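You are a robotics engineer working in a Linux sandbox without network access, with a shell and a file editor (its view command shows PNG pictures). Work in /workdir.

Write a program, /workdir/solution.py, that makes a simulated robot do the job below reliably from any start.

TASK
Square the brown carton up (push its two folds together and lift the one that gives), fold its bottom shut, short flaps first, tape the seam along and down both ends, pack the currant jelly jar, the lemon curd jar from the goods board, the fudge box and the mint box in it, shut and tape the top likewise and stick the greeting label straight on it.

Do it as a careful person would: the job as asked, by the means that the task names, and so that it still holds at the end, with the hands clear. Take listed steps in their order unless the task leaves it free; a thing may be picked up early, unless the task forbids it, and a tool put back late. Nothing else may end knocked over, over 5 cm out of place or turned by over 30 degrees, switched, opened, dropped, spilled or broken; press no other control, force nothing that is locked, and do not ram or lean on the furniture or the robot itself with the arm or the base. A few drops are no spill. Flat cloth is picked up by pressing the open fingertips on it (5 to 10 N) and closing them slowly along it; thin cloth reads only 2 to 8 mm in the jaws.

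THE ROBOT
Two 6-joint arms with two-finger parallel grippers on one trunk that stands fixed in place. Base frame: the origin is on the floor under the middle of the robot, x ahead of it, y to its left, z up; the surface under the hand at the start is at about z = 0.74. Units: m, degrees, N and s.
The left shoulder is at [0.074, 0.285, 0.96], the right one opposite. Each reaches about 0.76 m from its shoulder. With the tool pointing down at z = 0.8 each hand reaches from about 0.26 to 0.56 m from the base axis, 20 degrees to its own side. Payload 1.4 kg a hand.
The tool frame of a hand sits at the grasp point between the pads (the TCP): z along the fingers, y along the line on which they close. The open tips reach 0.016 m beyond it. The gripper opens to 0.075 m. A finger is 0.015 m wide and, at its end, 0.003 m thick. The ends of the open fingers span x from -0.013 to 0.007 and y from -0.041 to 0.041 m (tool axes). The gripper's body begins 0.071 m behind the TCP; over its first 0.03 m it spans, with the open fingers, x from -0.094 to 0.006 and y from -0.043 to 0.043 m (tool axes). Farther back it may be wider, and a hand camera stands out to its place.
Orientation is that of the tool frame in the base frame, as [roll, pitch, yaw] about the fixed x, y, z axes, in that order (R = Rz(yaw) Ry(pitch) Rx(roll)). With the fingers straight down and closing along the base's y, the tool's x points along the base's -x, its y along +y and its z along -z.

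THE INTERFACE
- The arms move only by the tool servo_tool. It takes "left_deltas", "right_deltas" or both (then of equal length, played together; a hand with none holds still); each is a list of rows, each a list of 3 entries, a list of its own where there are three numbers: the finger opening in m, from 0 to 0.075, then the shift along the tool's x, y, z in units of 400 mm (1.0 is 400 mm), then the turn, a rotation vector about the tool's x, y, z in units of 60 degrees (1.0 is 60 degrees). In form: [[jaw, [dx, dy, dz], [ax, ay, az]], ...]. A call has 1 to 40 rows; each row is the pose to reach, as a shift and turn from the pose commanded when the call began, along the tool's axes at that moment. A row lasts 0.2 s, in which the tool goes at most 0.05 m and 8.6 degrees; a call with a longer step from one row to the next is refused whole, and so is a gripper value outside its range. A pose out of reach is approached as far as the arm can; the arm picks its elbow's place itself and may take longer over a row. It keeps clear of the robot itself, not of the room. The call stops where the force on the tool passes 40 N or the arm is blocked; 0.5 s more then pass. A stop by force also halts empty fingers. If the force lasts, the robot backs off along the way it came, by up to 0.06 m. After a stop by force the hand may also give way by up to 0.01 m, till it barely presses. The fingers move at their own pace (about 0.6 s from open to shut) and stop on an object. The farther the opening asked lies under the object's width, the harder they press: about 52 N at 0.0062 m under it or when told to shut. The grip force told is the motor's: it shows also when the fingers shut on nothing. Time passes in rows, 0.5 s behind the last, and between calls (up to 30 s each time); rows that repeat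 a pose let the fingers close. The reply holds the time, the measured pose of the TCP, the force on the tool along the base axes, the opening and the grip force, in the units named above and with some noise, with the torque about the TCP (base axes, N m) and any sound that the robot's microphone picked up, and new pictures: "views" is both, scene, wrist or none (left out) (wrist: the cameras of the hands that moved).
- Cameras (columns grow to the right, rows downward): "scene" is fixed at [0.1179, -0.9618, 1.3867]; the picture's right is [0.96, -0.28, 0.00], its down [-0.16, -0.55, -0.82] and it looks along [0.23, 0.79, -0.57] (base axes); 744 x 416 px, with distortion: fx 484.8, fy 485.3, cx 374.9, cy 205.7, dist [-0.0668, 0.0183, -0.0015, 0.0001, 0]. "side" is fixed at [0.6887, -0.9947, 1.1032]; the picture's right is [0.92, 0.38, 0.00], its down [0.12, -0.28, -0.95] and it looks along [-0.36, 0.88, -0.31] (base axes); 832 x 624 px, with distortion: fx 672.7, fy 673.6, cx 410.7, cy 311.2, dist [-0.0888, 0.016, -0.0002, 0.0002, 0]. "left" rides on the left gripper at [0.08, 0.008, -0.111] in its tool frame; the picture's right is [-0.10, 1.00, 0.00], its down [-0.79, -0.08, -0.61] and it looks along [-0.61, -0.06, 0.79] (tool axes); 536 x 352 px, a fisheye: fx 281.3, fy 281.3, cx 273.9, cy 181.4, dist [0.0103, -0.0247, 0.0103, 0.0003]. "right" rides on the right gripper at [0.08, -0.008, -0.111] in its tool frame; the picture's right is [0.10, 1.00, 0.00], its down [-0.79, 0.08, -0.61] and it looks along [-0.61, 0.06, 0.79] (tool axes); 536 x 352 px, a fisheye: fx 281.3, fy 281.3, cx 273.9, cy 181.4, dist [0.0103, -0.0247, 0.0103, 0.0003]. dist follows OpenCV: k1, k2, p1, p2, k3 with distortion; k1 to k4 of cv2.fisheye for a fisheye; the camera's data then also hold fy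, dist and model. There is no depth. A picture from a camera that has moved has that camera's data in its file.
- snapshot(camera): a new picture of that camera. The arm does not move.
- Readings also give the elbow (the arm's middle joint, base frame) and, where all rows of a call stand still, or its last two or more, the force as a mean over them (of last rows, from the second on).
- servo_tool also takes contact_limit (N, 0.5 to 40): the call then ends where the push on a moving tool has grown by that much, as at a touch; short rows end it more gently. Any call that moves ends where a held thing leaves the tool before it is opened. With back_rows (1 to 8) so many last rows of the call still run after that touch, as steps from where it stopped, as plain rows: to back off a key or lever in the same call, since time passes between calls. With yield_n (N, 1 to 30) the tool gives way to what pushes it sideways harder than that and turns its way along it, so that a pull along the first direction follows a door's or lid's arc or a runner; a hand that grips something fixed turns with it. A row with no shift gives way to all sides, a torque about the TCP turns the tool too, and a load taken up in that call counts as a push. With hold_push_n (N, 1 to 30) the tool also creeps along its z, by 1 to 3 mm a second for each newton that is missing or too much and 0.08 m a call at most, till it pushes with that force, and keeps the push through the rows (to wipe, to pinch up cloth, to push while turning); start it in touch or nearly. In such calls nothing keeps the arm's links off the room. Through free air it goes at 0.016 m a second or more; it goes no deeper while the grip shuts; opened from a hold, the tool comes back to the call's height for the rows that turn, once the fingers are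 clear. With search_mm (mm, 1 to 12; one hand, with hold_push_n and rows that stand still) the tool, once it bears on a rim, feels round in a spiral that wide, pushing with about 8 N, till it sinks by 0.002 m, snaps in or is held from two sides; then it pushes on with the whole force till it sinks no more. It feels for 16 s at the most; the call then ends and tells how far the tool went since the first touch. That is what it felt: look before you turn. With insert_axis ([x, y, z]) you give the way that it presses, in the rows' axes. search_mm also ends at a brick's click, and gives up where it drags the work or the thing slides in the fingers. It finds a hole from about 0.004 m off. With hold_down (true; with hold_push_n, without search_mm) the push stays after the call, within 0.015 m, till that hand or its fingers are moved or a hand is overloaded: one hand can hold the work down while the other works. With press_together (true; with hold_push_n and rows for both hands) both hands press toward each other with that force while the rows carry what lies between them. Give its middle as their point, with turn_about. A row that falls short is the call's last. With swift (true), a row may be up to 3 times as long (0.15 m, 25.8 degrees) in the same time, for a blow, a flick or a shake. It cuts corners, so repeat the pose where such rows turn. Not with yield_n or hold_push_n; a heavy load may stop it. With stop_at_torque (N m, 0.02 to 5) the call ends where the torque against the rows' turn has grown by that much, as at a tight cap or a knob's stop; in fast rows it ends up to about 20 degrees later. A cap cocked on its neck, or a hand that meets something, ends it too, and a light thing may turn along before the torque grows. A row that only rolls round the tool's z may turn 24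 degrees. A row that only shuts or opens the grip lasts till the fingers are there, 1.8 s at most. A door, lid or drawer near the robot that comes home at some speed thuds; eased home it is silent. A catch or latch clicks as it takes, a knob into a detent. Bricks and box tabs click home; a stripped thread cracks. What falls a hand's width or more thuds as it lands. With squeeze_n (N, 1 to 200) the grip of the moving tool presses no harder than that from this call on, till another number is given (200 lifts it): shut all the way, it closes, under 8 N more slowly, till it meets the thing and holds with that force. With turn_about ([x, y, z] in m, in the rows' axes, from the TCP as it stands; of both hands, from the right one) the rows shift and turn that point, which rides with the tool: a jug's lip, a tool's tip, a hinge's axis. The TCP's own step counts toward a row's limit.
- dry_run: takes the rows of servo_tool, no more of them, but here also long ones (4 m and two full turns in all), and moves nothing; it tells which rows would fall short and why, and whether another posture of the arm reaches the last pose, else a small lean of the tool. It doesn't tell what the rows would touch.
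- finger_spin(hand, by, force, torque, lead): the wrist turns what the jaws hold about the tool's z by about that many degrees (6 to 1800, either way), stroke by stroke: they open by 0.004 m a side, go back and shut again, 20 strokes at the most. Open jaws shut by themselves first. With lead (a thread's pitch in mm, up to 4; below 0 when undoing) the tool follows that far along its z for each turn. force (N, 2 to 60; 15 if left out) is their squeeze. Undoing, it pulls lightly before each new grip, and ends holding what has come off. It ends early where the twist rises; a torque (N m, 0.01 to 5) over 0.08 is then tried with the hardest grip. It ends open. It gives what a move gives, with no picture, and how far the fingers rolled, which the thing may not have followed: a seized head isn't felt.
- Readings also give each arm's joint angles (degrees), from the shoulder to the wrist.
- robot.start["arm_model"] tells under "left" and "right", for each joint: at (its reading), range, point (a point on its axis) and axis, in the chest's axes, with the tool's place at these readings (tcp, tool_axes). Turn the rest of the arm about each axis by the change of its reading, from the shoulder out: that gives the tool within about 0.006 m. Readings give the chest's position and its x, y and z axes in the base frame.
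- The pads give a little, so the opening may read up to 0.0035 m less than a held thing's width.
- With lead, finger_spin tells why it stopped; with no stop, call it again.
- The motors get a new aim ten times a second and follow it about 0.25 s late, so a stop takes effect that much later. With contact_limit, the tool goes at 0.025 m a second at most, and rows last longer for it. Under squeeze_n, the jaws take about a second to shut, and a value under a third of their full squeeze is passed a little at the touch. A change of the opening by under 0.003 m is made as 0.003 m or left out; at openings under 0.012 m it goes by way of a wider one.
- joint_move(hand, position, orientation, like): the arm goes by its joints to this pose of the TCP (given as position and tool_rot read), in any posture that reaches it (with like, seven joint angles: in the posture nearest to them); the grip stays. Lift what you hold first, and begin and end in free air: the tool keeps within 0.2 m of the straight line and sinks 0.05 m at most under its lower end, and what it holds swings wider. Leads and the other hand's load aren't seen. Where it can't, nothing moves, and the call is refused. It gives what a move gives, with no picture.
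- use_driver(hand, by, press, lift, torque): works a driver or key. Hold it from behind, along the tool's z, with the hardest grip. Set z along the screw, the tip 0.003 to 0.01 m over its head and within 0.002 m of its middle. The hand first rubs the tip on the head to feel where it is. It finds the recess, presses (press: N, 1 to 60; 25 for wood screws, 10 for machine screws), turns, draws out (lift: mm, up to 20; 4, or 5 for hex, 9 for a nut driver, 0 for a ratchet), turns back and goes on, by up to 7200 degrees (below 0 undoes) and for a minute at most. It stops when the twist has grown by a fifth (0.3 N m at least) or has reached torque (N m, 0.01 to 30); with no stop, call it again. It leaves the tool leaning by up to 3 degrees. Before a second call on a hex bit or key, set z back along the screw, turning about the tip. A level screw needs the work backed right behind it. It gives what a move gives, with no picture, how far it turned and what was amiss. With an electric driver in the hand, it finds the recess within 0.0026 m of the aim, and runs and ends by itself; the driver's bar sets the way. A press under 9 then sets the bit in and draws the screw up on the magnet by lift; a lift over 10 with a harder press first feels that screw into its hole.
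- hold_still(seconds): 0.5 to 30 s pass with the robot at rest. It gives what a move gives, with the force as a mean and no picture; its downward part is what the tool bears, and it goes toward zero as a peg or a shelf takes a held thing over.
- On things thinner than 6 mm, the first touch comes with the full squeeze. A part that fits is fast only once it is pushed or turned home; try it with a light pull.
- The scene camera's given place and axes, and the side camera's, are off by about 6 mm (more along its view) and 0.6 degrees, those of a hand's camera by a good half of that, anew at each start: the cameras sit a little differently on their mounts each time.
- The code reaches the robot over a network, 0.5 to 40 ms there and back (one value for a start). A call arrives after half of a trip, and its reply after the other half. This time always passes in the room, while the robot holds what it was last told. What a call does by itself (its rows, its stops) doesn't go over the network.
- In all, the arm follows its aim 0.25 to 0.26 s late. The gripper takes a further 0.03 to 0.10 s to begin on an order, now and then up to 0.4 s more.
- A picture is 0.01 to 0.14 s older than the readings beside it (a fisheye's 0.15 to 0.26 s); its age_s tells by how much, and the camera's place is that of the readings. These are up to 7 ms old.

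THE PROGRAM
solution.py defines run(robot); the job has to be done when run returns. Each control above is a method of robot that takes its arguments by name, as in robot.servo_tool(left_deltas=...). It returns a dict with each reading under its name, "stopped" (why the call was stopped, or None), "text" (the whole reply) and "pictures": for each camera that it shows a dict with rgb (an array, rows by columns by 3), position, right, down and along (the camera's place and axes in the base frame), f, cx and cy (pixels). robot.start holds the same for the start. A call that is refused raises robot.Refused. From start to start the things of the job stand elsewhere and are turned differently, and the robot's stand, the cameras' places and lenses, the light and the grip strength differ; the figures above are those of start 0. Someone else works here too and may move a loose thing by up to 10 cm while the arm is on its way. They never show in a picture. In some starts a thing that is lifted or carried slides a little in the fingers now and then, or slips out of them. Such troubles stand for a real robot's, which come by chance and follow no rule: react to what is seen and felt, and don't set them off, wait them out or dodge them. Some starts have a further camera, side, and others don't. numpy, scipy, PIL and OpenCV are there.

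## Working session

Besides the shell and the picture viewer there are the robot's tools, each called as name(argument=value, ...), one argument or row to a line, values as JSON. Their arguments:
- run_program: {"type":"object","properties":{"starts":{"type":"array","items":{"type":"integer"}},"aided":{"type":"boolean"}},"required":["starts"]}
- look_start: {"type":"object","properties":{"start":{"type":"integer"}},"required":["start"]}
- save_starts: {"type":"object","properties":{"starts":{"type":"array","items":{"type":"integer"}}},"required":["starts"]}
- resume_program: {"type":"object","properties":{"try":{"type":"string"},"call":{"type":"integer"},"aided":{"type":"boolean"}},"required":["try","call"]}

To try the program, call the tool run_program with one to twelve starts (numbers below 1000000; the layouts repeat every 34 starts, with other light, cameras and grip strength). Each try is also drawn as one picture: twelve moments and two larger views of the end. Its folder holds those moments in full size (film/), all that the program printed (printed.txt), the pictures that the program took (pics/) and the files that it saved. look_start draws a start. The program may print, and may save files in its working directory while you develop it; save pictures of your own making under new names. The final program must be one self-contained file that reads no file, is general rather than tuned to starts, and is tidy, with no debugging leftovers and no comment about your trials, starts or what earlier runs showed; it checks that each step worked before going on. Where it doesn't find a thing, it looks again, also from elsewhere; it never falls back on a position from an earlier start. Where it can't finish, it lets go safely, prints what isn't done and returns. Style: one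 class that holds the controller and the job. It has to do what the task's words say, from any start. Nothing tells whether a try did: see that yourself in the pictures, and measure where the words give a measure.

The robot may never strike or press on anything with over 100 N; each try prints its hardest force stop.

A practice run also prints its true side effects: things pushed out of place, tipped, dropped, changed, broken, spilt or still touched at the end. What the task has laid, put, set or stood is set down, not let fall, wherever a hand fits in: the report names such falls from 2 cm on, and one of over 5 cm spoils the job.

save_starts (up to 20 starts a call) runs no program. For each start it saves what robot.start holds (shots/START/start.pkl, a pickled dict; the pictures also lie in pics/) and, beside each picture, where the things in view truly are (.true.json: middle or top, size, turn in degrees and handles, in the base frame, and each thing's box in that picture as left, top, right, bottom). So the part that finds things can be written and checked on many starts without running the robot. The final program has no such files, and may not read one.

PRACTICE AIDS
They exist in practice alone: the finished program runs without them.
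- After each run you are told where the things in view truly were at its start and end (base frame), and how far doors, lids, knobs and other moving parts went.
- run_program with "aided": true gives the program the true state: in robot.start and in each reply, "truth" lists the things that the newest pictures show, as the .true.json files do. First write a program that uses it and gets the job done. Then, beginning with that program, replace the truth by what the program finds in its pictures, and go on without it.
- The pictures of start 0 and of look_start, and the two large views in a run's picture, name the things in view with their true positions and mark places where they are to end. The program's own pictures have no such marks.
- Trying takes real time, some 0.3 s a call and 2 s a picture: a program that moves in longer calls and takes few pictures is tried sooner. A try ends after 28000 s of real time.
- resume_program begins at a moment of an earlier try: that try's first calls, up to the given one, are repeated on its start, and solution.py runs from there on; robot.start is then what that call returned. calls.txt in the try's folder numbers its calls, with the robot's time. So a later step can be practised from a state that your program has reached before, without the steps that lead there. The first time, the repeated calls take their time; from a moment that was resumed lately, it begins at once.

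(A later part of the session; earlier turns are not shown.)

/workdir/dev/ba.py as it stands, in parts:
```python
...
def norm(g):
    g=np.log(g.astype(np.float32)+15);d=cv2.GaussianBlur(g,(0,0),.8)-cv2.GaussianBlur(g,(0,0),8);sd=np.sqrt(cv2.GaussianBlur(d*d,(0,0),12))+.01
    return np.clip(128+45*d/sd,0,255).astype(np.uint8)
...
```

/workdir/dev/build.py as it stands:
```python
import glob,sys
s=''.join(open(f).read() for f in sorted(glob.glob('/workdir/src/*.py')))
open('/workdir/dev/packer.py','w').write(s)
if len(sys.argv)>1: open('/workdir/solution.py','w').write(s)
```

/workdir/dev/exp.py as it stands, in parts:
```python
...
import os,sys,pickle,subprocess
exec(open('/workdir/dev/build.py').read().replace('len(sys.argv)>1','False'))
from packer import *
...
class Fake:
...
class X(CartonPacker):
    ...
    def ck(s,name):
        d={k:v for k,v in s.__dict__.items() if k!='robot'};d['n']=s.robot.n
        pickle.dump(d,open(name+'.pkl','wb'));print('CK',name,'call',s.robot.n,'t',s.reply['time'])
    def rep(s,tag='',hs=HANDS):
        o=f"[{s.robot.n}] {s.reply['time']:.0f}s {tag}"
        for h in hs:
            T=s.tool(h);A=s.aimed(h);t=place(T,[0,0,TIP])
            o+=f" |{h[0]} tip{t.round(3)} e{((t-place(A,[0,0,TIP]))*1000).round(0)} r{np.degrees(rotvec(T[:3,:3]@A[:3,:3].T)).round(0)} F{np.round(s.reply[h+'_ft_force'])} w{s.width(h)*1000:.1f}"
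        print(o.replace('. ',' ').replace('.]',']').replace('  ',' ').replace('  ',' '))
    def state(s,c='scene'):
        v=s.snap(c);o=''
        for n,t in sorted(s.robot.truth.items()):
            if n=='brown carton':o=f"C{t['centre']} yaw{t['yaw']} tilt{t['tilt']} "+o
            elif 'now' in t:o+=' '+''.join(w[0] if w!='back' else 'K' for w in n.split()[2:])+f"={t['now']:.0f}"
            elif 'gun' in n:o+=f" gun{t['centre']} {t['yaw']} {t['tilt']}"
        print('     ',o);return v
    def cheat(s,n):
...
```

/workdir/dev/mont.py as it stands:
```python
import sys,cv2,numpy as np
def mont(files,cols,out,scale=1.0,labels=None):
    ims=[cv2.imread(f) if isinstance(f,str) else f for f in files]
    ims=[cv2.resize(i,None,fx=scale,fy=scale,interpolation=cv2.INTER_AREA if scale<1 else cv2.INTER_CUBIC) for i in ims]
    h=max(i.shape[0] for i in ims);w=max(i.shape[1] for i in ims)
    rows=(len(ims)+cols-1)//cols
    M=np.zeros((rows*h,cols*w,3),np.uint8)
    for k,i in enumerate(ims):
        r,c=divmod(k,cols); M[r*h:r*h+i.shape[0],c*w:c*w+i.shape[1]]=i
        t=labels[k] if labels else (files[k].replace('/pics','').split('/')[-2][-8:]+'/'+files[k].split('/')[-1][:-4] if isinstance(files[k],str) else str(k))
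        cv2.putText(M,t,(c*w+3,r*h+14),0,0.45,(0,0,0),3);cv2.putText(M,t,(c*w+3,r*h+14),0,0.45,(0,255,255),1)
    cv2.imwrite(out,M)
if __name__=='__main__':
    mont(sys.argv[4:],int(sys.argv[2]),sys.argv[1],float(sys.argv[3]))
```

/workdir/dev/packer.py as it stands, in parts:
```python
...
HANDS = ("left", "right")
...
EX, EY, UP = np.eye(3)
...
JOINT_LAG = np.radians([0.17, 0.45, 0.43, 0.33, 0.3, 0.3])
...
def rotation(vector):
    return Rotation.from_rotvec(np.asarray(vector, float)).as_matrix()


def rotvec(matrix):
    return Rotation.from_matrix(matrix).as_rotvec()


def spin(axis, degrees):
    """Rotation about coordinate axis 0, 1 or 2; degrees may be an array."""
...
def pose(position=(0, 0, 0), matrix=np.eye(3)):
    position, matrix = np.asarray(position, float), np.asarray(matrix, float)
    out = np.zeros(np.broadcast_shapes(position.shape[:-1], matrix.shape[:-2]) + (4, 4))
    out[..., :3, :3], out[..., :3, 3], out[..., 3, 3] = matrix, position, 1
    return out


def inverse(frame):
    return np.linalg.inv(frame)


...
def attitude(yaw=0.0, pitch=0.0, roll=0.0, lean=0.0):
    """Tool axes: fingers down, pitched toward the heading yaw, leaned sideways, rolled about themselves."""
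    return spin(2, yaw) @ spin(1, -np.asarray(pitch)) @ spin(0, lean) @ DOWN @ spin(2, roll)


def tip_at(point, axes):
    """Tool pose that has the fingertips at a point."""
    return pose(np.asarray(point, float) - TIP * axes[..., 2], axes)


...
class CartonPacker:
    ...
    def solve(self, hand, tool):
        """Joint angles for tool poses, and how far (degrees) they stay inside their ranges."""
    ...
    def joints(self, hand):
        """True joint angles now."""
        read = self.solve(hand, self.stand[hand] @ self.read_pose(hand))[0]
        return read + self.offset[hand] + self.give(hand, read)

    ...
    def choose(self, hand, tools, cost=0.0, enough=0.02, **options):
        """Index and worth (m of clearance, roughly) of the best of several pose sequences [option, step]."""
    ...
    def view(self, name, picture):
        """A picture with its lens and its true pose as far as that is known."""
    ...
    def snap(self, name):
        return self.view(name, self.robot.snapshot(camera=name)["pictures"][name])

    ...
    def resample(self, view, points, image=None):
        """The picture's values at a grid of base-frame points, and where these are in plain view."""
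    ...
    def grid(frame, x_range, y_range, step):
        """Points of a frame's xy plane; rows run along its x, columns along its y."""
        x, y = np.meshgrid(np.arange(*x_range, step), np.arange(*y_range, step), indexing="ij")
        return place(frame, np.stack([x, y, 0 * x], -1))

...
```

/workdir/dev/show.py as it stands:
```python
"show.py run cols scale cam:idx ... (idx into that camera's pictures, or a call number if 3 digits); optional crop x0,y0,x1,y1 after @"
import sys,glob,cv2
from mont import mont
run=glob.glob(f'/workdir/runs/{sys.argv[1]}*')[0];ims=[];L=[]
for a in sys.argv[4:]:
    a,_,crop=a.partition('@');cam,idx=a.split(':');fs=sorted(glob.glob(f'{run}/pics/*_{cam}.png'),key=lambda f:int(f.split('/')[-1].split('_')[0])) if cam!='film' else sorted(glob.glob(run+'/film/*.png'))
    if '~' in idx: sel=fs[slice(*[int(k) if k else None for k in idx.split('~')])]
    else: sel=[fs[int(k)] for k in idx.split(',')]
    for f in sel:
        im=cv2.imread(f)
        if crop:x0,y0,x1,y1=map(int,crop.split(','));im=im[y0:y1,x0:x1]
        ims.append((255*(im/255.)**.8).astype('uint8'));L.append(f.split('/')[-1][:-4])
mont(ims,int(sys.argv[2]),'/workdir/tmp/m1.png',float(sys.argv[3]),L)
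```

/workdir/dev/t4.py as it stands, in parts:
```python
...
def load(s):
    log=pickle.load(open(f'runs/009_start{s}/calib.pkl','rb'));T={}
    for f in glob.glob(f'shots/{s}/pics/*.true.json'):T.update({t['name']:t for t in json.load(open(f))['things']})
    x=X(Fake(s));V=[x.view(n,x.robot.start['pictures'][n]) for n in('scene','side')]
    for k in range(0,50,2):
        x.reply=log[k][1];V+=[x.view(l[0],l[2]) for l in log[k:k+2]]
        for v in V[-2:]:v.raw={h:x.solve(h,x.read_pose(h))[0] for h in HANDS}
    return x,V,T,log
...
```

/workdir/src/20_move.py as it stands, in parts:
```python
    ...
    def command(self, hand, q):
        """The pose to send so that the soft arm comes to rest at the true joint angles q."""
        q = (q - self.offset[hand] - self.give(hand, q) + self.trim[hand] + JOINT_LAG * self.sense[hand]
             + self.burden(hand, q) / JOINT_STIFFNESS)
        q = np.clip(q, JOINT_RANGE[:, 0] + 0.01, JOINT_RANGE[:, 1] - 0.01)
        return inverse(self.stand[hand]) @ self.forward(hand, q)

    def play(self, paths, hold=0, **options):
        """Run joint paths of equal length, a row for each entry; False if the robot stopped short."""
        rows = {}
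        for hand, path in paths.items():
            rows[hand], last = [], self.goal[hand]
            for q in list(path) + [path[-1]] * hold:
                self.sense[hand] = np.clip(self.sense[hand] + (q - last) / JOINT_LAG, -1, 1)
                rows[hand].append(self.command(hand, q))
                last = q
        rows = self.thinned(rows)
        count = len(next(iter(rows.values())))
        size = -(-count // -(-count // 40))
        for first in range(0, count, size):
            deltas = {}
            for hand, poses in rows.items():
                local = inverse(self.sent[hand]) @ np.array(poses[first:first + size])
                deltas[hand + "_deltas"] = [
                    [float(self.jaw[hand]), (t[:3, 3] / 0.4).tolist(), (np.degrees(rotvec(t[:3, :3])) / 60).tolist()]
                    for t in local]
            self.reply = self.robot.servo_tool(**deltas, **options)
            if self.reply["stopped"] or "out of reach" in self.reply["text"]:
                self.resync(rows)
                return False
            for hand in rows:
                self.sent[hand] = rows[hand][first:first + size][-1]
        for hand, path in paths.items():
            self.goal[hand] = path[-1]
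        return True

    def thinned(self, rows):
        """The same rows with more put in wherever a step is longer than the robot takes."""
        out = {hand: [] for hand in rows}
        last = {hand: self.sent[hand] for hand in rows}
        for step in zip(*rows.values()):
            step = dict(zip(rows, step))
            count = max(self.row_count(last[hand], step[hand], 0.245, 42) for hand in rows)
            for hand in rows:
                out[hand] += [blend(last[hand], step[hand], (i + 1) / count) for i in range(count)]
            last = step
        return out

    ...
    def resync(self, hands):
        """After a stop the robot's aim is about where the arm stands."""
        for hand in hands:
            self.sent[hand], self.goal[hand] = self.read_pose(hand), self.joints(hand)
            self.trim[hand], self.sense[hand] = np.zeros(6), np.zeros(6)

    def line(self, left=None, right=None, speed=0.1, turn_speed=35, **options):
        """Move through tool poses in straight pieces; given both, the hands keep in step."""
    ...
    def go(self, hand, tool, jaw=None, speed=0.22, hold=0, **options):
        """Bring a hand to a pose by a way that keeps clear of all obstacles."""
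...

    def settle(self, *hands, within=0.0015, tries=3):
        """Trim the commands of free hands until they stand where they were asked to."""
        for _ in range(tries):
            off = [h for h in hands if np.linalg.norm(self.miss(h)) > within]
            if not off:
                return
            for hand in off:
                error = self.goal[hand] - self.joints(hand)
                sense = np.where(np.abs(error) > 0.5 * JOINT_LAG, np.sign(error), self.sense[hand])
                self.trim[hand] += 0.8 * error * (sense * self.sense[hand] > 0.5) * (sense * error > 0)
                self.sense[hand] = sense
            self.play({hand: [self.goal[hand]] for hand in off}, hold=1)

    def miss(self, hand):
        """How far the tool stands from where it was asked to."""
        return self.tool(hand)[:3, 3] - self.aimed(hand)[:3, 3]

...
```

```bash
cd /workdir
python3 - <<'E'
s=open('src/20_move.py').read()
a=s.index("    def settle(");b=s.index("    def miss(")
s=s[:a]+'''    def settle(self, *hands, within=0.002, tries=2):
        """Shake the joints' friction out of free hands until they stand where they were asked to."""
        for attempt in range(tries):
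            off = [h for h in hands if np.linalg.norm(self.miss(h)) > within]
            if not off:
                return
            rows = {}
            for hand in off:
                self.trim[hand] += 0.6 * (self.goal[hand] - self.joints(hand)) * (attempt > 0)
                way = np.where(self.sense[hand] < 0, -1, 1)
                self.sense[hand] = np.zeros(6)
                rows[hand] = [self.command(hand, self.goal[hand] - size * way * JOINT_LAG)
                              for size in (2.3, -2.3, 1.8, -1.5, 1.2, -1.0, 0)]
            self.send(rows)

'''+s[b:]
a=s.index("        rows = self.thinned(rows)");b=s.index("    def thinned")
s=s[:a]+'''        if not self.send(rows, **options):
            return False
        for hand, path in paths.items():
            self.goal[hand] = path[-1]
        return True

    def send(self, rows, **options):
        rows = self.thinned(rows)
        count = len(next(iter(rows.values())))
        size = -(-count // -(-count // 40))
        for first in range(0, count, size):
            deltas = {}
            for hand, poses in rows.items():
                local = inverse(self.sent[hand]) @ np.array(poses[first:first + size])
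                deltas[hand + "_deltas"] = [
                    [float(self.jaw[hand]), (t[:3, 3] / 0.4).tolist(), (np.degrees(rotvec(t[:3, :3])) / 60).tolist()]
                    for t in local]
            self.reply = self.robot.servo_tool(**deltas, **options)
            if self.reply["stopped"] or "out of reach" in self.reply["text"]:
                self.resync(rows)
                return False
            for hand in rows:
                self.sent[hand] = rows[hand][first:first + size][-1]
        return True

'''+s[b:]
open('src/20_move.py','w').write(s)
s=open('dev/exp.py').read()
s+='''    def best(s,h,pts,ok=lambda R:True,cost=lambda R:0,jaw=0,skip=2,**k):
        "orientation that reaches all tip points with most room"
        g=np.array(np.meshgrid(np.arange(-180,180,15),np.arange(0,100,7.5),np.arange(-180,180,10),indexing='ij')).reshape(3,-1)
        R=attitude(*g);R=R[np.broadcast_to(ok(R),len(R))]
        T=np.stack([tip_at(p,R) for p in pts],1);i,wv=s.choose(h,T,cost(R),jaw=jaw,skip=skip,**k)
        print('best',h,'x',R[i][:,0].round(2),'z',R[i][:,2].round(2),round(wv,4),np.degrees(s.solve(h,T[i,0])[0]).round());return R[i]
    def frame(s):
        c=s.robot.truth.get('brown carton',s.T['brown carton']);a=np.radians(c['yaw']);u=np.array([np.cos(a),np.sin(a),0]);return u,np.cross(UP,u),np.r_[c['centre'][:2],.74]
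'''
open('dev/exp.py','w').write(s)
E
cat > solution.py <<'E'
import sys;sys.path.insert(0,'/workdir/dev')
from exp import *
def run(robot):
    b=X(robot);b.cheat(3)
    u,w,C=b.frame()
    RL=b.best('left',[C-.12*u,C-.06*u],lambda R:(R[:,:,2]@u>.3)&(abs(R[:,:,0]@u)<.1),ignore=['table'],other=False)
    RR=b.best('right',[C+.27*u,C+.2*u],lambda R:(R[:,:,2]@u<-.3)&(abs(R[:,:,0]@u)<.1),ignore=['table'],other=False)
    first=True
    for zl,zr,liftl,liftr in((.005,.009,0,1),(.003,.003,1,0)):
        u,w,C=b.frame()
        L=lambda s,z:tip_at(C+u*s+UP*z,RL);R=lambda s,z:tip_at(C+u*s+UP*z,RR)
        if first:b.go('left',L(-.12,.02),0);b.go('right',R(.272,.02),0)
        first=False
        b.line(L(-.115,.02),R(.265,.02));b.line(L(-.115,zl),R(.265,zr),speed=.04,hold=1);b.settle(*HANDS,within=.001);b.rep('down')
        for d in(0,.01,.025,.04):
            b.line(L(-.105+d,zl),R(.255-d,zr),speed=.04,hold=1);b.rep(d)
        b.state('side');b.snap('left');b.snap('right')
        for z in(.01,.025):
            b.line(L(-.105+d,zl+z*liftl),R(.255-d,zr+z*liftr),speed=.03,hold=1);b.rep(z);b.state('side')
        b.line(L(-.105+d,zl),R(.255-d,zr));b.line(L(-.12,zl+.003),R(.27,zr+.003));b.line(L(-.12,.03),R(.27,.03));b.state()
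E
cat > dev/dry.py <<'E'
"run solution.py against an ideal robot that follows its commands (no contacts): catches planning errors offline"
import sys;sys.path.insert(0,'/workdir/dev')
from exp import *
import runpy,os
class Dry(Fake):
    class Refused(Exception):pass
    def __init__(s,n):
        super().__init__(n);s.r=dict(s.start);s.r['stopped']=None;s.r['text']=''
    def servo_tool(s,**k):
        s.r=dict(s.r)
        for h in HANDS:
            rows=k.get(h+'_deltas')
            if not rows:continue
            T=pose(s.r[h+'_position'],Rotation.from_euler('xyz',s.r[h+'_tool_rot'],degrees=True).as_matrix())@pose(np.array(rows[-1][1])*.4,rotation(np.radians(rows[-1][2])*60))
            s.r[h+'_position']=T[:3,3];s.r[h+'_tool_rot']=Rotation.from_matrix(T[:3,:3]).as_euler('xyz',degrees=True);s.r[h+'_width']=rows[-1][0];n=len(rows)
        s.r['time']+=n*.2+.5;return s.r
    def snapshot(s,camera):return s.r
    def hold_still(s,seconds):return s.r
f=sys.argv[2] if len(sys.argv)>2 else '/workdir/solution.py'
os.chdir('/workdir/tmp');runpy.run_path(f)['run'](Dry(int(sys.argv[1])))
E
python3 dev/dry.py 3 | cut -c1-150 | head -8
```

```text
best left x [-0.41 -0.07 -0.91] z [ 0.89 -0.24 -0.38] 0.0191 [ 46.  55. 116. -55. 119.  24.]
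best right x [-0.75 -0.04 -0.66] z [ 0.61  0.35 -0.71] 0.02 [-29.  43. 111.  -0.  53. -30.]
[5] 11s down |l tip[ 0.461 -0.041 0.745] e[ 0 -0 0] r[-0 -0 -0] F[0 1 0] w0.0 |r tip[ 0.487 -0.42 0.749] e[-0 0 -0] r[ 0 0 -0] F[-0 -0 -0] w0.0
[6] 12s 0 |l tip[ 0.461 -0.052 0.742] e[-0 -1 -3] r[0 0 0] F[0 1 0] w0.0 |r tip[ 0.487 -0.41 0.75 ] e[-0 1 1] r[-0 -0 -0] F[-0 -0 -0] w0.0
[7] 13s 0.01 |l tip[ 0.462 -0.062 0.742] e[-1 -1 -3] r[0 0 0] F[0 1 0] w0.0 |r tip[ 0.486 -0.4 0.75 ] e[-0 1 1] r[-0 -0 -0] F[-0 -0 -0] w0.0
[8] 14s 0.025 |l tip[ 0.463 -0.077 0.742] e[-1 -1 -3] r[0 0 0] F[0 1 0] w0.0 |r tip[ 0.485 -0.385 0.75 ] e[-0 1 1] r[-0 -0 -0] F[-0 -0 -0] w0.0
[9] 15s 0.04 |l tip[ 0.464 -0.092 0.742] e[-1 -1 -3] r[0 0 0] F[0 1 0] w0.0 |r tip[ 0.484 -0.37 0.75 ] e[-0 1 1] r[-0 -0 -0] F[-0 -0 -0] w0.0
      
```

```bash
cd /workdir; sed -i "s/ignore=\['table'\],other/skip=14,enough=.015,other/" solution.py; python3 dev/dry.py 3 | cut -c1-150 | head -3
```

```text
best left x [-0.75  0.04 -0.66] z [ 0.61 -0.35 -0.71] 0.015 [ 39.  49. 104. -17.  96.  26.]
best right x [-0.75 -0.04 -0.66] z [ 0.61  0.35 -0.71] 0.015 [-29.  43. 111.  -0.  53. -30.]
[5] 12s down |l tip[ 0.461 -0.041 0.745] e[ 0 -0 0] r[-0 -0 -0] F[0 1 0] w0.0 |r tip[ 0.487 -0.42 0.749] e[-0 0 -0] r[ 0 0 -0] F[-0 -0 -0] w0.0
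```

run_program(
  starts=[3],
  aided=true,
)

```text
start 3: the program ran to its end; ended at 45 s after 40 calls; force stops 0; side effects: none; picture: runs/015_start3/film.png
truly, at the start (base frame, m): brown carton middle [0.469, -0.156, 0.742], turned -86.0 degrees; currant jelly jar middle [0.5, 0.061, 0.784], turned 170.0 degrees; brown carton inside top [0.425, -0.159, 0.818], turned -86.0 degrees; lemon curd jar middle [0.411, 0.077, 0.784], turned 170.0 degrees; fudge box middle [0.516, 0.155, 0.769], turned 170.0 degrees; mint box middle [0.427, 0.17, 0.769], turned 170.0 degrees; greeting label middle [0.71, 0.081, 0.815], turned -79.0 degrees; brown carton left bottom flap middle [0.382, -0.132, 0.748], turned to 0.0 degrees (shut 90.0, open 0.0); brown carton front bottom flap middle [0.38, -0.162, 0.742], turned to 0.0 degrees (shut 90.0, open 0.0); brown carton left wall middle [0.467, -0.126, 0.748], turned to 2.0 degrees (shut 90.0, open 0.0); brown carton back bottom flap middle [0.391, -0.312, 0.751], turned to 0.0 degrees (shut 90.0, open 0.0); brown carton right bottom flap middle [0.397, -0.341, 0.744], turned to -0.0 degrees (shut 90.0, open 0.0); brown carton left top flap middle [0.552, -0.12, 0.748], turned to 0.0 degrees (shut 90.0, open 0.0); goods board middle [0.463, 0.115, 0.744], turned 170.0 degrees; brown carton back wall middle [0.479, -0.305, 0.751], turned to 178.0 degrees (shut 90.0, open 0.0); brown carton front top flap middle [0.558, -0.15, 0.742], turned to 0.0 degrees (shut 90.0, open 0.0)
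truly, at the end (base frame, m): brown carton middle [0.474, -0.157, 0.742], turned -86.0 degrees; currant jelly jar middle [0.5, 0.061, 0.784], turned 170.0 degrees; brown carton inside top [0.429, -0.16, 0.818], turned -86.0 degrees; lemon curd jar middle [0.411, 0.077, 0.784], turned 170.0 degrees; fudge box middle [0.516, 0.155, 0.769], turned 170.0 degrees; mint box middle [0.427, 0.17, 0.769], turned 170.0 degrees; greeting label middle [0.71, 0.081, 0.815], turned -79.0 degrees; brown carton right wall middle [0.486, -0.336, 0.744], turned to 2.0 degrees (shut 90.0, open 0.0); brown carton left wall middle [0.472, -0.127, 0.748], turned to 2.0 degrees (shut 90.0, open 0.0); brown carton right bottom flap middle [0.401, -0.342, 0.744], turned to -0.0 degrees (shut 90.0, open 0.0); brown carton back wall middle [0.484, -0.306, 0.751], turned to 178.0 degrees (shut 90.0, open 0.0); brown carton left bottom flap middle [0.387, -0.132, 0.748], turned to 0.0 degrees (shut 90.0, open 0.0); red tape gun middle [0.548, -0.52, 0.769], turned -5.0 degrees; brown carton right top flap middle [0.571, -0.331, 0.744], turned to -0.0 degrees (shut 90.0, open 0.0); goods board middle [0.463, 0.115, 0.744], turned 170.0 degrees; brown carton left top flap middle [0.557, -0.121, 0.748], turned to 0.0 degrees (shut 90.0, open 0.0)
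truly, parts that move: brown carton left bottom flap turns from 90 (shut) to 0 (open) degrees: 0 at the start, 0 to 0 on the way, 0 at the end; brown carton front bottom flap turns from 90 (shut) to 0 (open) degrees: 0 at the start, 0 to 0 on the way, 0 at the end; brown carton left wall turns from 90 (shut) to 0 (open) degrees: 2 at the start, 2 to 2 on the way, 2 at the end; brown carton back bottom flap turns from 90 (shut) to 0 (open) degrees: 0 at the start, 0 to 0 on the way, 0 at the end; brown carton right bottom flap turns from 90 (shut) to 0 (open) degrees: -0 at the start, -0 to -0 on the way, -0 at the end; brown carton left top flap turns from 90 (shut) to 0 (open) degrees: 0 at the start, 0 to 0 on the way, 0 at the end; brown carton back wall turns from 90 (shut) to 0 (open) degrees: 178 at the start, 178 to 178 on the way, 178 at the end; brown carton front top flap turns from 90 (shut) to 0 (open) degrees: 0 at the start, 0 to 0 on the way, 0 at the end
4 -1 -3] F[ 2 -7 -2] w0.0
[10] 23s 0.04 |l tip[ 0.465 -0.055 0.746] e[ 0 36 1] r[7 1 3] F[-9 12 12] w0.0 |r tip[ 0.492 -0.41 0.75 ] e[ 8 -40 1] r[-7 -2 -4] F[ 2 -8 -2] w0.0
      C[0.473, -0.156, 0.743] yaw-85.0 tilt1  Kbf=0 Kw=178 lbf=0 ltf=0 lw=2 rbf=-0 rtf=-0 rw=2 gun[0.548, -0.52, 0.769] -5.0 0
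[14] 24s 0.01 |l tip[ 0.465 -0.055 0.746] e[ 0 36 1] r[7 1 3] F[-8 13 10] w0.0 |r tip[ 0.492 -0.41 0.759] e[ 8 -40 -0] r[-7 -2 -4] F[ 0 -7 -2] w0.0
      C[0.473, -0.156, 0.745] yaw-85.0 tilt2  Kbf=0 Kw=178 lbf=0 ltf=0 lw=2 rbf=-0 rtf=-0 rw=2 gun[0.548, -0.52, 0.769] -5.0 0
[16] 25s 0.025 |l tip[ 0.465 -0.055 0.746] e[ 0 36 1] r[7 1 3] F[-9 12 12] w0.0 |r tip[ 0.492 -0.41 0.773] e[ 8 -39 -1] r[-7 -1 -4] F[-0 -6 -2] w0.0
      C[0.473, -0.156, 0.75] yaw-85.0 tilt4  Kbf=0 Kw=178 lbf=0 ltf=0 lw=2 rbf=-0 rtf=-0 rw=2 gun[0.548, -0.52, 0.769] -5.0 0
      C[0.471, -0.156, 0.742] yaw-86.0 tilt0  Kw=178 lbf=0 ltf=0 lw=2 rbf=-0 rtf=-0 rw=2 gun[0.548, -0.52, 0.769] -5.0 0
[25] 34s down |l tip[ 0.464 -0.044 0.746] e[ 1 -2 3] r[-0 -0 0] F[-0 -0 2] w0.0 |r tip[ 0.492 -0.422 0.746] e[ 2 -2 3] r[-0 -1 -0] F[-3 2 1] w0.0
[26] 36s 0 |l tip[ 0.465 -0.048 0.746] e[2 4 3] r[ 0 -0 1] F[-4 4 5] w0.0 |r tip[ 0.492 -0.42 0.746] e[ 3 -9 3] r[-1 -1 -1] F[ 1 -4 2] w0.0
[27] 37s 0.01 |l tip[ 0.467 -0.053 0.746] e[2 8 3] r[ 1 -0 1] F[-5 5 5] w0.0 |r tip[ 0.491 -0.413 0.745] e[ 3 -13 2] r[-2 -1 -1] F[ 0 -4 0] w0.0
[28] 38s 0.025 |l tip[ 0.466 -0.055 0.746] e[ 1 21 3] r[4 0 2] F[-8 10 9] w0.0 |r tip[ 0.493 -0.412 0.745] e[ 6 -26 2] r[-4 -1 -2] F[ 1 -8 1] w0.0
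[29] 39s 0.04 |l tip[ 0.466 -0.056 0.745] e[-0 35 2] r[7 1 3] F[-10 13 13] w0.0 |r tip[ 0.496 -0.411 0.745] e[ 10 -41 2] r[-7 -2 -4] F[ 2 -9 -1] w0.0
      C[0.474, -0.157, 0.742] yaw-85.0 tilt0  Kbf=0 Kw=178 lbf=0 ltf=0 lw=2 rbf=-0 rtf=-0 rw=2 gun[0.548, -0.52, 0.769] -5.0 0
[33] 40s 0.01 |l tip[ 0.468 -0.056 0.746] e[ 1 35 -7] r[7 1 3] F[-1 6 4] w0.0 |r tip[ 0.497 -0.411 0.745] e[ 11 -41 2] r[-7 -2 -4] F[ 2 -8 -1] w0.0
      C[0.475, -0.157, 0.742] yaw-86.0 tilt0  Kbf=0 Kw=178 lbf=0 ltf=0 lw=2 rbf=-0 rtf=-0 rw=2 gun[0.548, -0.52, 0.769] -5.0 0
[35] 42s 0.025 |l tip[ 0.468 -0.056 0.746] e[ 1 36 -22] r[7 1 3] F[ 0 4 -2] w0.0 |r tip[ 0.497 -0.411 0.745] e[ 11 -41 2] r[-7 -2 -4] F[ 3 -8 -2] w0.0
      C[0.475, -0.157, 0.742] yaw-85.0 tilt0  Kbf=0 Kw=178 lbf=0 ltf=0 lw=2 rbf=-0 rtf=-0 rw=2 gun[0.548, -0.52, 0.769] -5.0 0
      C[0.474, -0.157, 0.742] yaw-86.0 tilt0  Kw=178 lbf=0 ltf=0 lw=2 rbf=-0 rtf=-0 rw=2 gun[0.548, -0.52, 0.769] -5.0 0
```

```bash
cd /workdir; cat > solution.py <<'E'
import sys;sys.path.insert(0,'/workdir/dev')
from exp import *
def run(robot):
    b=X(robot);b.cheat(3)
    u,w,C=b.frame();P=lambda s,t,z:C+u*s+w*t+UP*z
    RL=b.best('left',[P(.075,-.135,0),P(.075,-.1,.04)],lambda R:(R[:,:,2]@w>.68)&(abs(R[:,:,2]@u)<.25)&(abs(R[:,2,0])<.1),skip=14,enough=.008,other=False)
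    RR=b.best('right',[P(.27,0,0),P(.2,0,0),P(.09,0,.14)],lambda R:(R[:,:,2]@u<-.3)&(abs(R[:,:,0]@u)<.1),skip=14,enough=.015,other=False)
    L=lambda *p:tip_at(P(*p),RL);R=lambda *p:tip_at(P(*p),RR)
    b.go('right',R(.23,0,.03),0);b.go('left',L(.075,-.14,.02),0)
    b.line(L(.075,-.14,.002),R(.23,0,.002),speed=.04,hold=1);b.rep('down')
    b.line(L(.075,-.118,.002),speed=.03,hold=1);b.rep('in');b.state('side');b.snap('left');b.ck('in')
    for t,z in((-.117,.008),(-.114,.014),(-.11,.025),(-.105,.04)):
        b.line(L(.075,t,z),speed=.03,hold=1);b.rep(z);b.state('side')
    b.line(L(.075,-.11,.015));b.line(L(.075,-.11,-.006),speed=.04,hold=1);b.rep('press');b.state('side')
    b.line(right=[R(.23,0,.03),R(.27,0,.03),R(.27,0,.002)]);b.line(right=R(.245,0,.002),speed=.03,hold=1);b.rep();b.ck('pre')
    for th in(5,10,20,35,50,70,90):
        t=np.radians(th);r=.14-.0002*th
        b.line(right=R(.105+r*np.cos(t),0,r*np.sin(t)),speed=.05,hold=1);b.rep(th);b.state('side')
    b.ck('sq')
    b.line(right=R(.22,0,.13),speed=.05,hold=3);b.state('side')
E
python3 dev/dry.py 3 | cut -c1-150 | grep -v '^\[\|^  '
```

```text
best left x [-0. -1. -0.] z [ 0.71  0.   -0.71] -1.0651 [ 71.  72.  56.  34. 131. 154.]
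best right x [-0.75 -0.04 -0.66] z [ 0.61  0.35 -0.71] 0.015 [-29.  43. 111.  -0.  53. -30.]Traceback (most recent call last):
  File "/workdir/dev/dry.py", line 20, in <module>
    os.chdir('/workdir/tmp');runpy.run_path(f)['run'](Dry(int(sys.argv[1])))
                             ~~~~~~~~~~~~~~~~~~~~~~~~^^^^^^^^^^^^^^^^^^^^^^^
  File "/workdir/solution.py", line 9, in run
    b.go('right',R(.23,0,.03),0);b.go('left',L(.075,-.14,.02),0)
                                 ~~~~^^^^^^^^^^^^^^^^^^^^^^^^^^^
  File "/workdir/dev/packer.py", line 439, in go
    raise Unfinished(f"a place is out of the {hand} arm's reach")
packer.Unfinished: a place is out of the left arm's reach
```

run_program(
  starts=[3],
  aided=true,
)

```text
start 3: the program crashed; ended at 3 s after 1 calls; force stops 0; side effects: none; picture: runs/016_start3/film.png
truly, at the start (base frame, m): brown carton middle [0.469, -0.156, 0.742], turned -86.0 degrees; currant jelly jar middle [0.5, 0.061, 0.784], turned 170.0 degrees; brown carton inside top [0.425, -0.159, 0.818], turned -86.0 degrees; lemon curd jar middle [0.411, 0.077, 0.784], turned 170.0 degrees; fudge box middle [0.516, 0.155, 0.769], turned 170.0 degrees; mint box middle [0.427, 0.17, 0.769], turned 170.0 degrees; greeting label middle [0.71, 0.081, 0.815], turned -79.0 degrees; brown carton left bottom flap middle [0.382, -0.132, 0.748], turned to 0.0 degrees (shut 90.0, open 0.0); brown carton front bottom flap middle [0.38, -0.162, 0.742], turned to 0.0 degrees (shut 90.0, open 0.0); brown carton left wall middle [0.467, -0.126, 0.748], turned to 2.0 degrees (shut 90.0, open 0.0); brown carton back bottom flap middle [0.391, -0.312, 0.751], turned to 0.0 degrees (shut 90.0, open 0.0); brown carton right bottom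 flap middle [0.397, -0.341, 0.744], turned to -0.0 degrees (shut 90.0, open 0.0); brown carton left top flap middle [0.552, -0.12, 0.748], turned to 0.0 degrees (shut 90.0, open 0.0); goods board middle [0.463, 0.115, 0.744], turned 170.0 degrees; brown carton back wall middle [0.479, -0.305, 0.751], turned to 178.0 degrees (shut 90.0, open 0.0); brown carton front top flap middle [0.558, -0.15, 0.742], turned to 0.0 degrees (shut 90.0, open 0.0)
truly, at the end (base frame, m): brown carton middle [0.469, -0.156, 0.742], turned -86.0 degrees; currant jelly jar middle [0.5, 0.061, 0.784], turned 170.0 degrees; brown carton inside top [0.425, -0.159, 0.818], turned -86.0 degrees; lemon curd jar middle [0.411, 0.077, 0.784], turned 170.0 degrees; fudge box middle [0.516, 0.155, 0.769], turned 170.0 degrees; mint box middle [0.427, 0.17, 0.769], turned 170.0 degrees; greeting label middle [0.71, 0.081, 0.815], turned -79.0 degrees; brown carton right wall middle [0.482, -0.336, 0.744], turned to 2.0 degrees (shut 90.0, open 0.0); brown carton back wall middle [0.479, -0.305, 0.751], turned to 178.0 degrees (shut 90.0, open 0.0); brown carton right bottom flap middle [0.397, -0.341, 0.744], turned to -0.0 degrees (shut 90.0, open 0.0); brown carton right top flap middle [0.566, -0.33, 0.744], turned to -0.0 degrees (shut 90.0, open 0.0); brown carton back bottom flap middle [0.391, -0.312, 0.751], turned to 0.0 degrees (shut 90.0, open 0.0); brown carton back top flap middle [0.568, -0.299, 0.751], turned to 0.0 degrees (shut 90.0, open 0.0); red tape gun middle [0.548, -0.52, 0.769], turned -5.0 degrees; brown carton front bottom flap middle [0.38, -0.162, 0.742], turned to 0.0 degrees (shut 90.0, open 0.0); brown carton front top flap middle [0.558, -0.15, 0.742], turned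 to 0.0 degrees (shut 90.0, open 0.0)
truly, parts that move: brown carton left bottom flap turns from 90 (shut) to 0 (open) degrees: 0 at the start, 0 to 0 on the way, 0 at the end; brown carton front bottom flap turns from 90 (shut) to 0 (open) degrees: 0 at the start, 0 to 0 on the way, 0 at the end; brown carton left wall turns from 90 (shut) to 0 (open) degrees: 2 at the start, 2 to 2 on the way, 2 at the end; brown carton back bottom flap turns from 90 (shut) to 0 (open) degrees: 0 at the start, 0 to 0 on the way, 0 at the end; brown carton right bottom flap turns from 90 (shut) to 0 (open) degrees: -0 at the start, -0 to -0 on the way, -0 at the end; brown carton left top flap turns from 90 (shut) to 0 (open) degrees: 0 at the start, 0 to 0 on the way, 0 at the end; brown carton back wall turns from 90 (shut) to 0 (open) degrees: 178 at the start, 178 to 178 on the way, 178 at the end; brown carton front top flap turns from 90 (shut) to 0 (open) degrees: 0 at the start, 0 to 0 on the way, 0 at the end
best left x [-0. -1. -0.] z [ 0.71  0.   -0.71] -1.0651 [ 71.  72.  56.  34. 131. 154.]
best right x [-0.75 -0.04 -0.66] z [ 0.61  0.35 -0.71] 0.015 [-29.  43. 111.  -0.  53. -30.]
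Traceback (most recent call last):
  File "solution.py", line 9, in run
    b.go('right',R(.23,0,.03),0);b.go('left',L(.075,-.14,.02),0)
                                 ~~~~^^^^^^^^^^^^^^^^^^^^^^^^^^^
  File "/workdir/dev/packer.py", line 439, in go
    raise Unfinished(f"a place is out of the {hand} arm's reach")
packer.Unfinished: a place is out of the left arm's reach
```

```bash
cd /workdir; cut -c1-170 runs/016_start3/printed.txt | head -22; cd dev;  python3 show.py 016 4 0.8 side:1~@230,200,730,580 left:-1
```

```text
best left x [-0. -1. -0.] z [ 0.71  0.   -0.71] -1.0651 [ 71.  72.  56.  34. 131. 154.]
best right x [-0.75 -0.04 -0.66] z [ 0.61  0.35 -0.71] 0.015 [-29.  43. 111.  -0.  53. -30.]
Traceback (most recent call last):
  File "solution.py", line 9, in run
    b.go('right',R(.23,0,.03),0);b.go('left',L(.075,-.14,.02),0)
                                 ~~~~^^^^^^^^^^^^^^^^^^^^^^^^^^^
  File "/workdir/dev/packer.py", line 439, in go
    raise Unfinished(f"a place is out of the {hand} arm's reach")
packer.Unfinished: a place is out of the left arm's reach
```

View /workdir/tmp/m1.png

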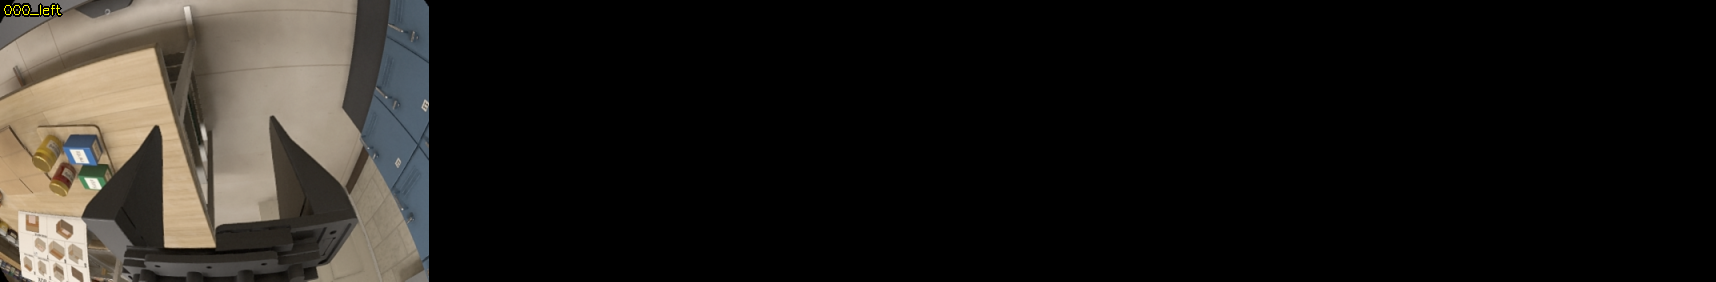

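```bash
cd /workdir; cat > dev/tab2.py <<'E'
import sys;sys.path.insert(0,'/workdir/dev')
from exp import *
import json,glob
from mont import mont
ims=[]
for s in range(34):
    T={}
    for f in glob.glob(f'shots/{s}/pics/*.true.json'):T.update({t['name']:t for t in json.load(open(f))['things']})
    x=X(Fake(s));P=x.grid(pose([0,0,.745],spin(2,180)),(-.9,-.1),(-.4,.8),.0045)
    v=x.view('scene',x.robot.start['pictures']['scene']);im,ok=x.resample(v,P);im=(im*(.4+.6*ok[...,None])).astype(np.uint8)[...,::-1].copy()
    for y in(.3,-.3):
        for r in(.49,.62):cv2.circle(im,(int((.4-y)/.0045),int((.9-.06)/.0045)),int(r/.0045),(255,0,0) if y>0 else(0,0,255))
    ims.append(im)
mont(ims,7,'tmp/m1.png',1)
E
python3 dev/tab2.py
```

```text
(no output)
```

View /workdir/tmp/m1.png

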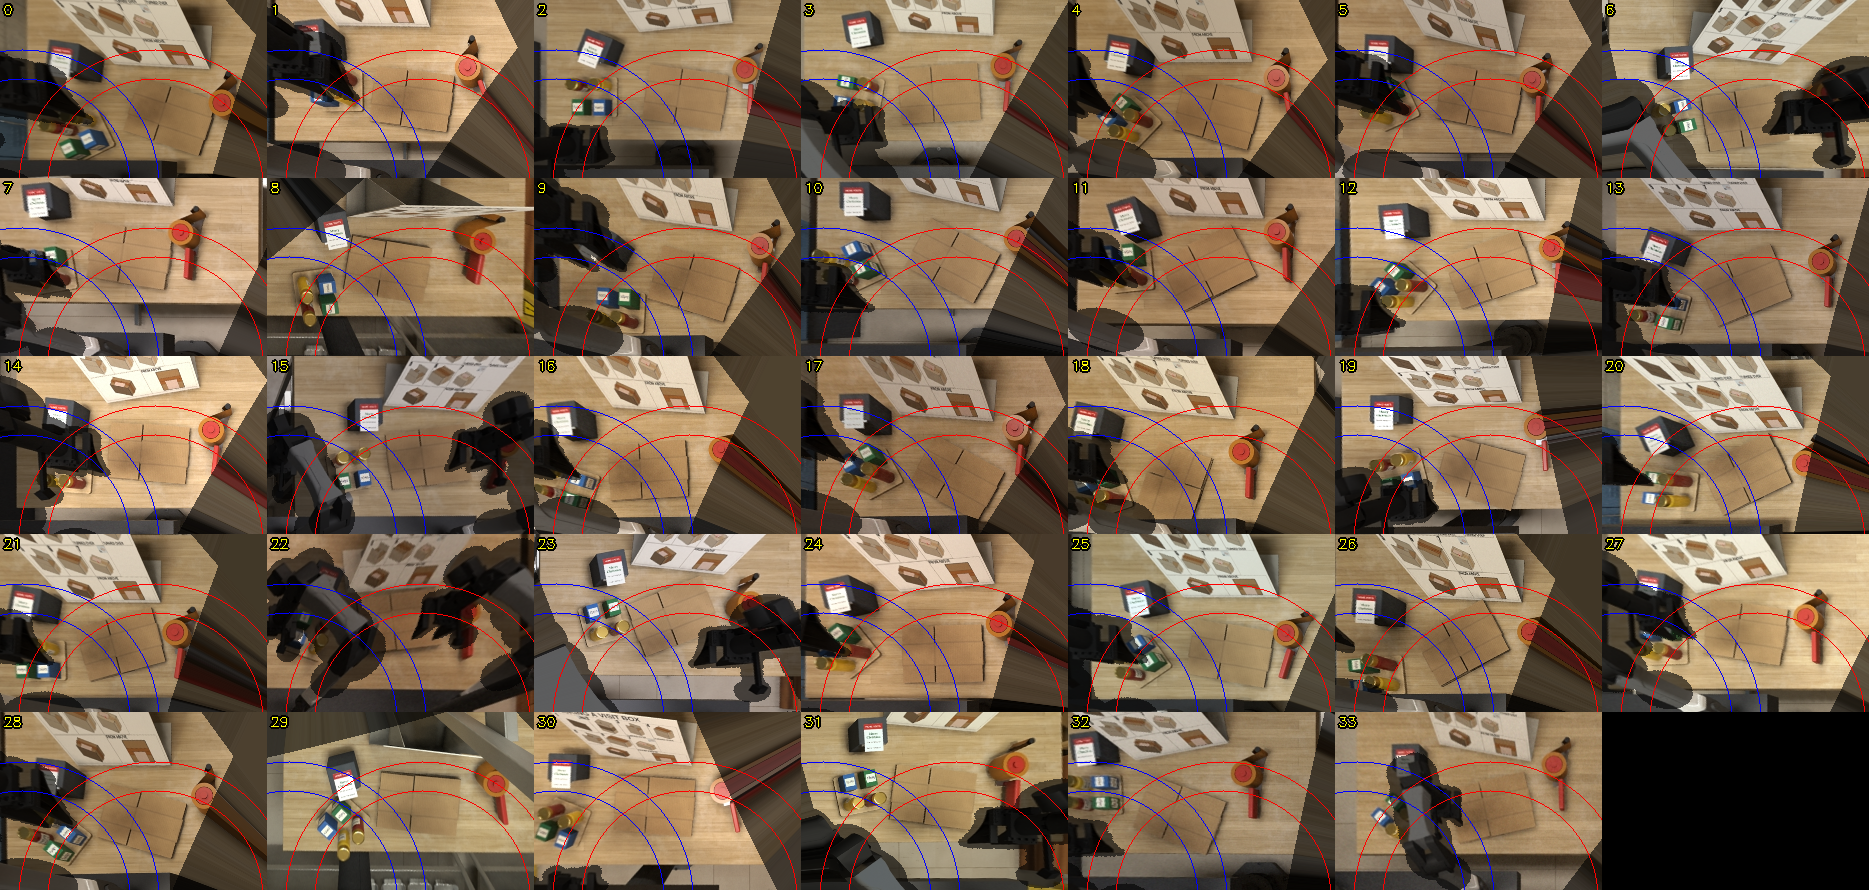

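```bash
cd /workdir; cat > solution.py <<'E'
import sys;sys.path.insert(0,'/workdir/dev')
from exp import *
def run(robot):
    b=X(robot);b.cheat(3)
    u,w,C=b.frame();P=lambda s,t,z:C+u*s+w*t+UP*z
    RR=b.best('right',[P(.075,-.135,0),P(.075,-.1,.04)],lambda R:(R[:,:,2]@w>.68)&(abs(R[:,:,2]@u)<.25)&(abs(R[:,2,0])<.1),skip=14,enough=.008,other=False)
    RL=b.best('left',[P(-.095,-.04,0.01),P(0,-.1,0)],lambda R:(R[:,:,2]@u>.3),lambda R:-.01*R[:,2,2]**2,skip=14,enough=.015,other=False)
    L=lambda *p:tip_at(P(*p),RL);R=lambda *p:tip_at(P(*p),RR)
    b.go('left',L(-.095,-.04,.03),0);b.go('right',R(.075,-.14,.02),0)
    b.line(L(-.095,-.04,-.003),R(.075,-.14,.002),speed=.04,hold=1);b.rep('down')
    b.line(right=R(.075,-.118,.002),speed=.03,hold=1);b.rep('in');b.state('side');b.snap('right');b.ck('in')
    for t,z in((-.117,.008),(-.114,.014),(-.11,.025),(-.105,.04)):
        b.line(right=R(.075,t,z),speed=.03,hold=1);b.rep(z);b.state('side')
    b.snap('right');b.ck('up')
    b.line(right=R(.075,-.11,.015));b.line(right=R(.075,-.11,-.006),speed=.04,hold=1);b.rep('press');b.state('side')
E
python3 dev/dry.py 3 | cut -c1-150 | grep -v '^\[\|^  '
```

```text
best right x [-0. -1. -0.] z [ 0.71  0.   -0.71] -0.0021 [ 34.  37. 168. -63. 113. -64.]
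best left x [-0.97 -0.2  -0.13] z [ 0.19 -0.33 -0.92] 0.015 [37. 57. 76. 27. 81. 49.]
CK in call 6 t 11.0
CK up call 15 t 15.6
```

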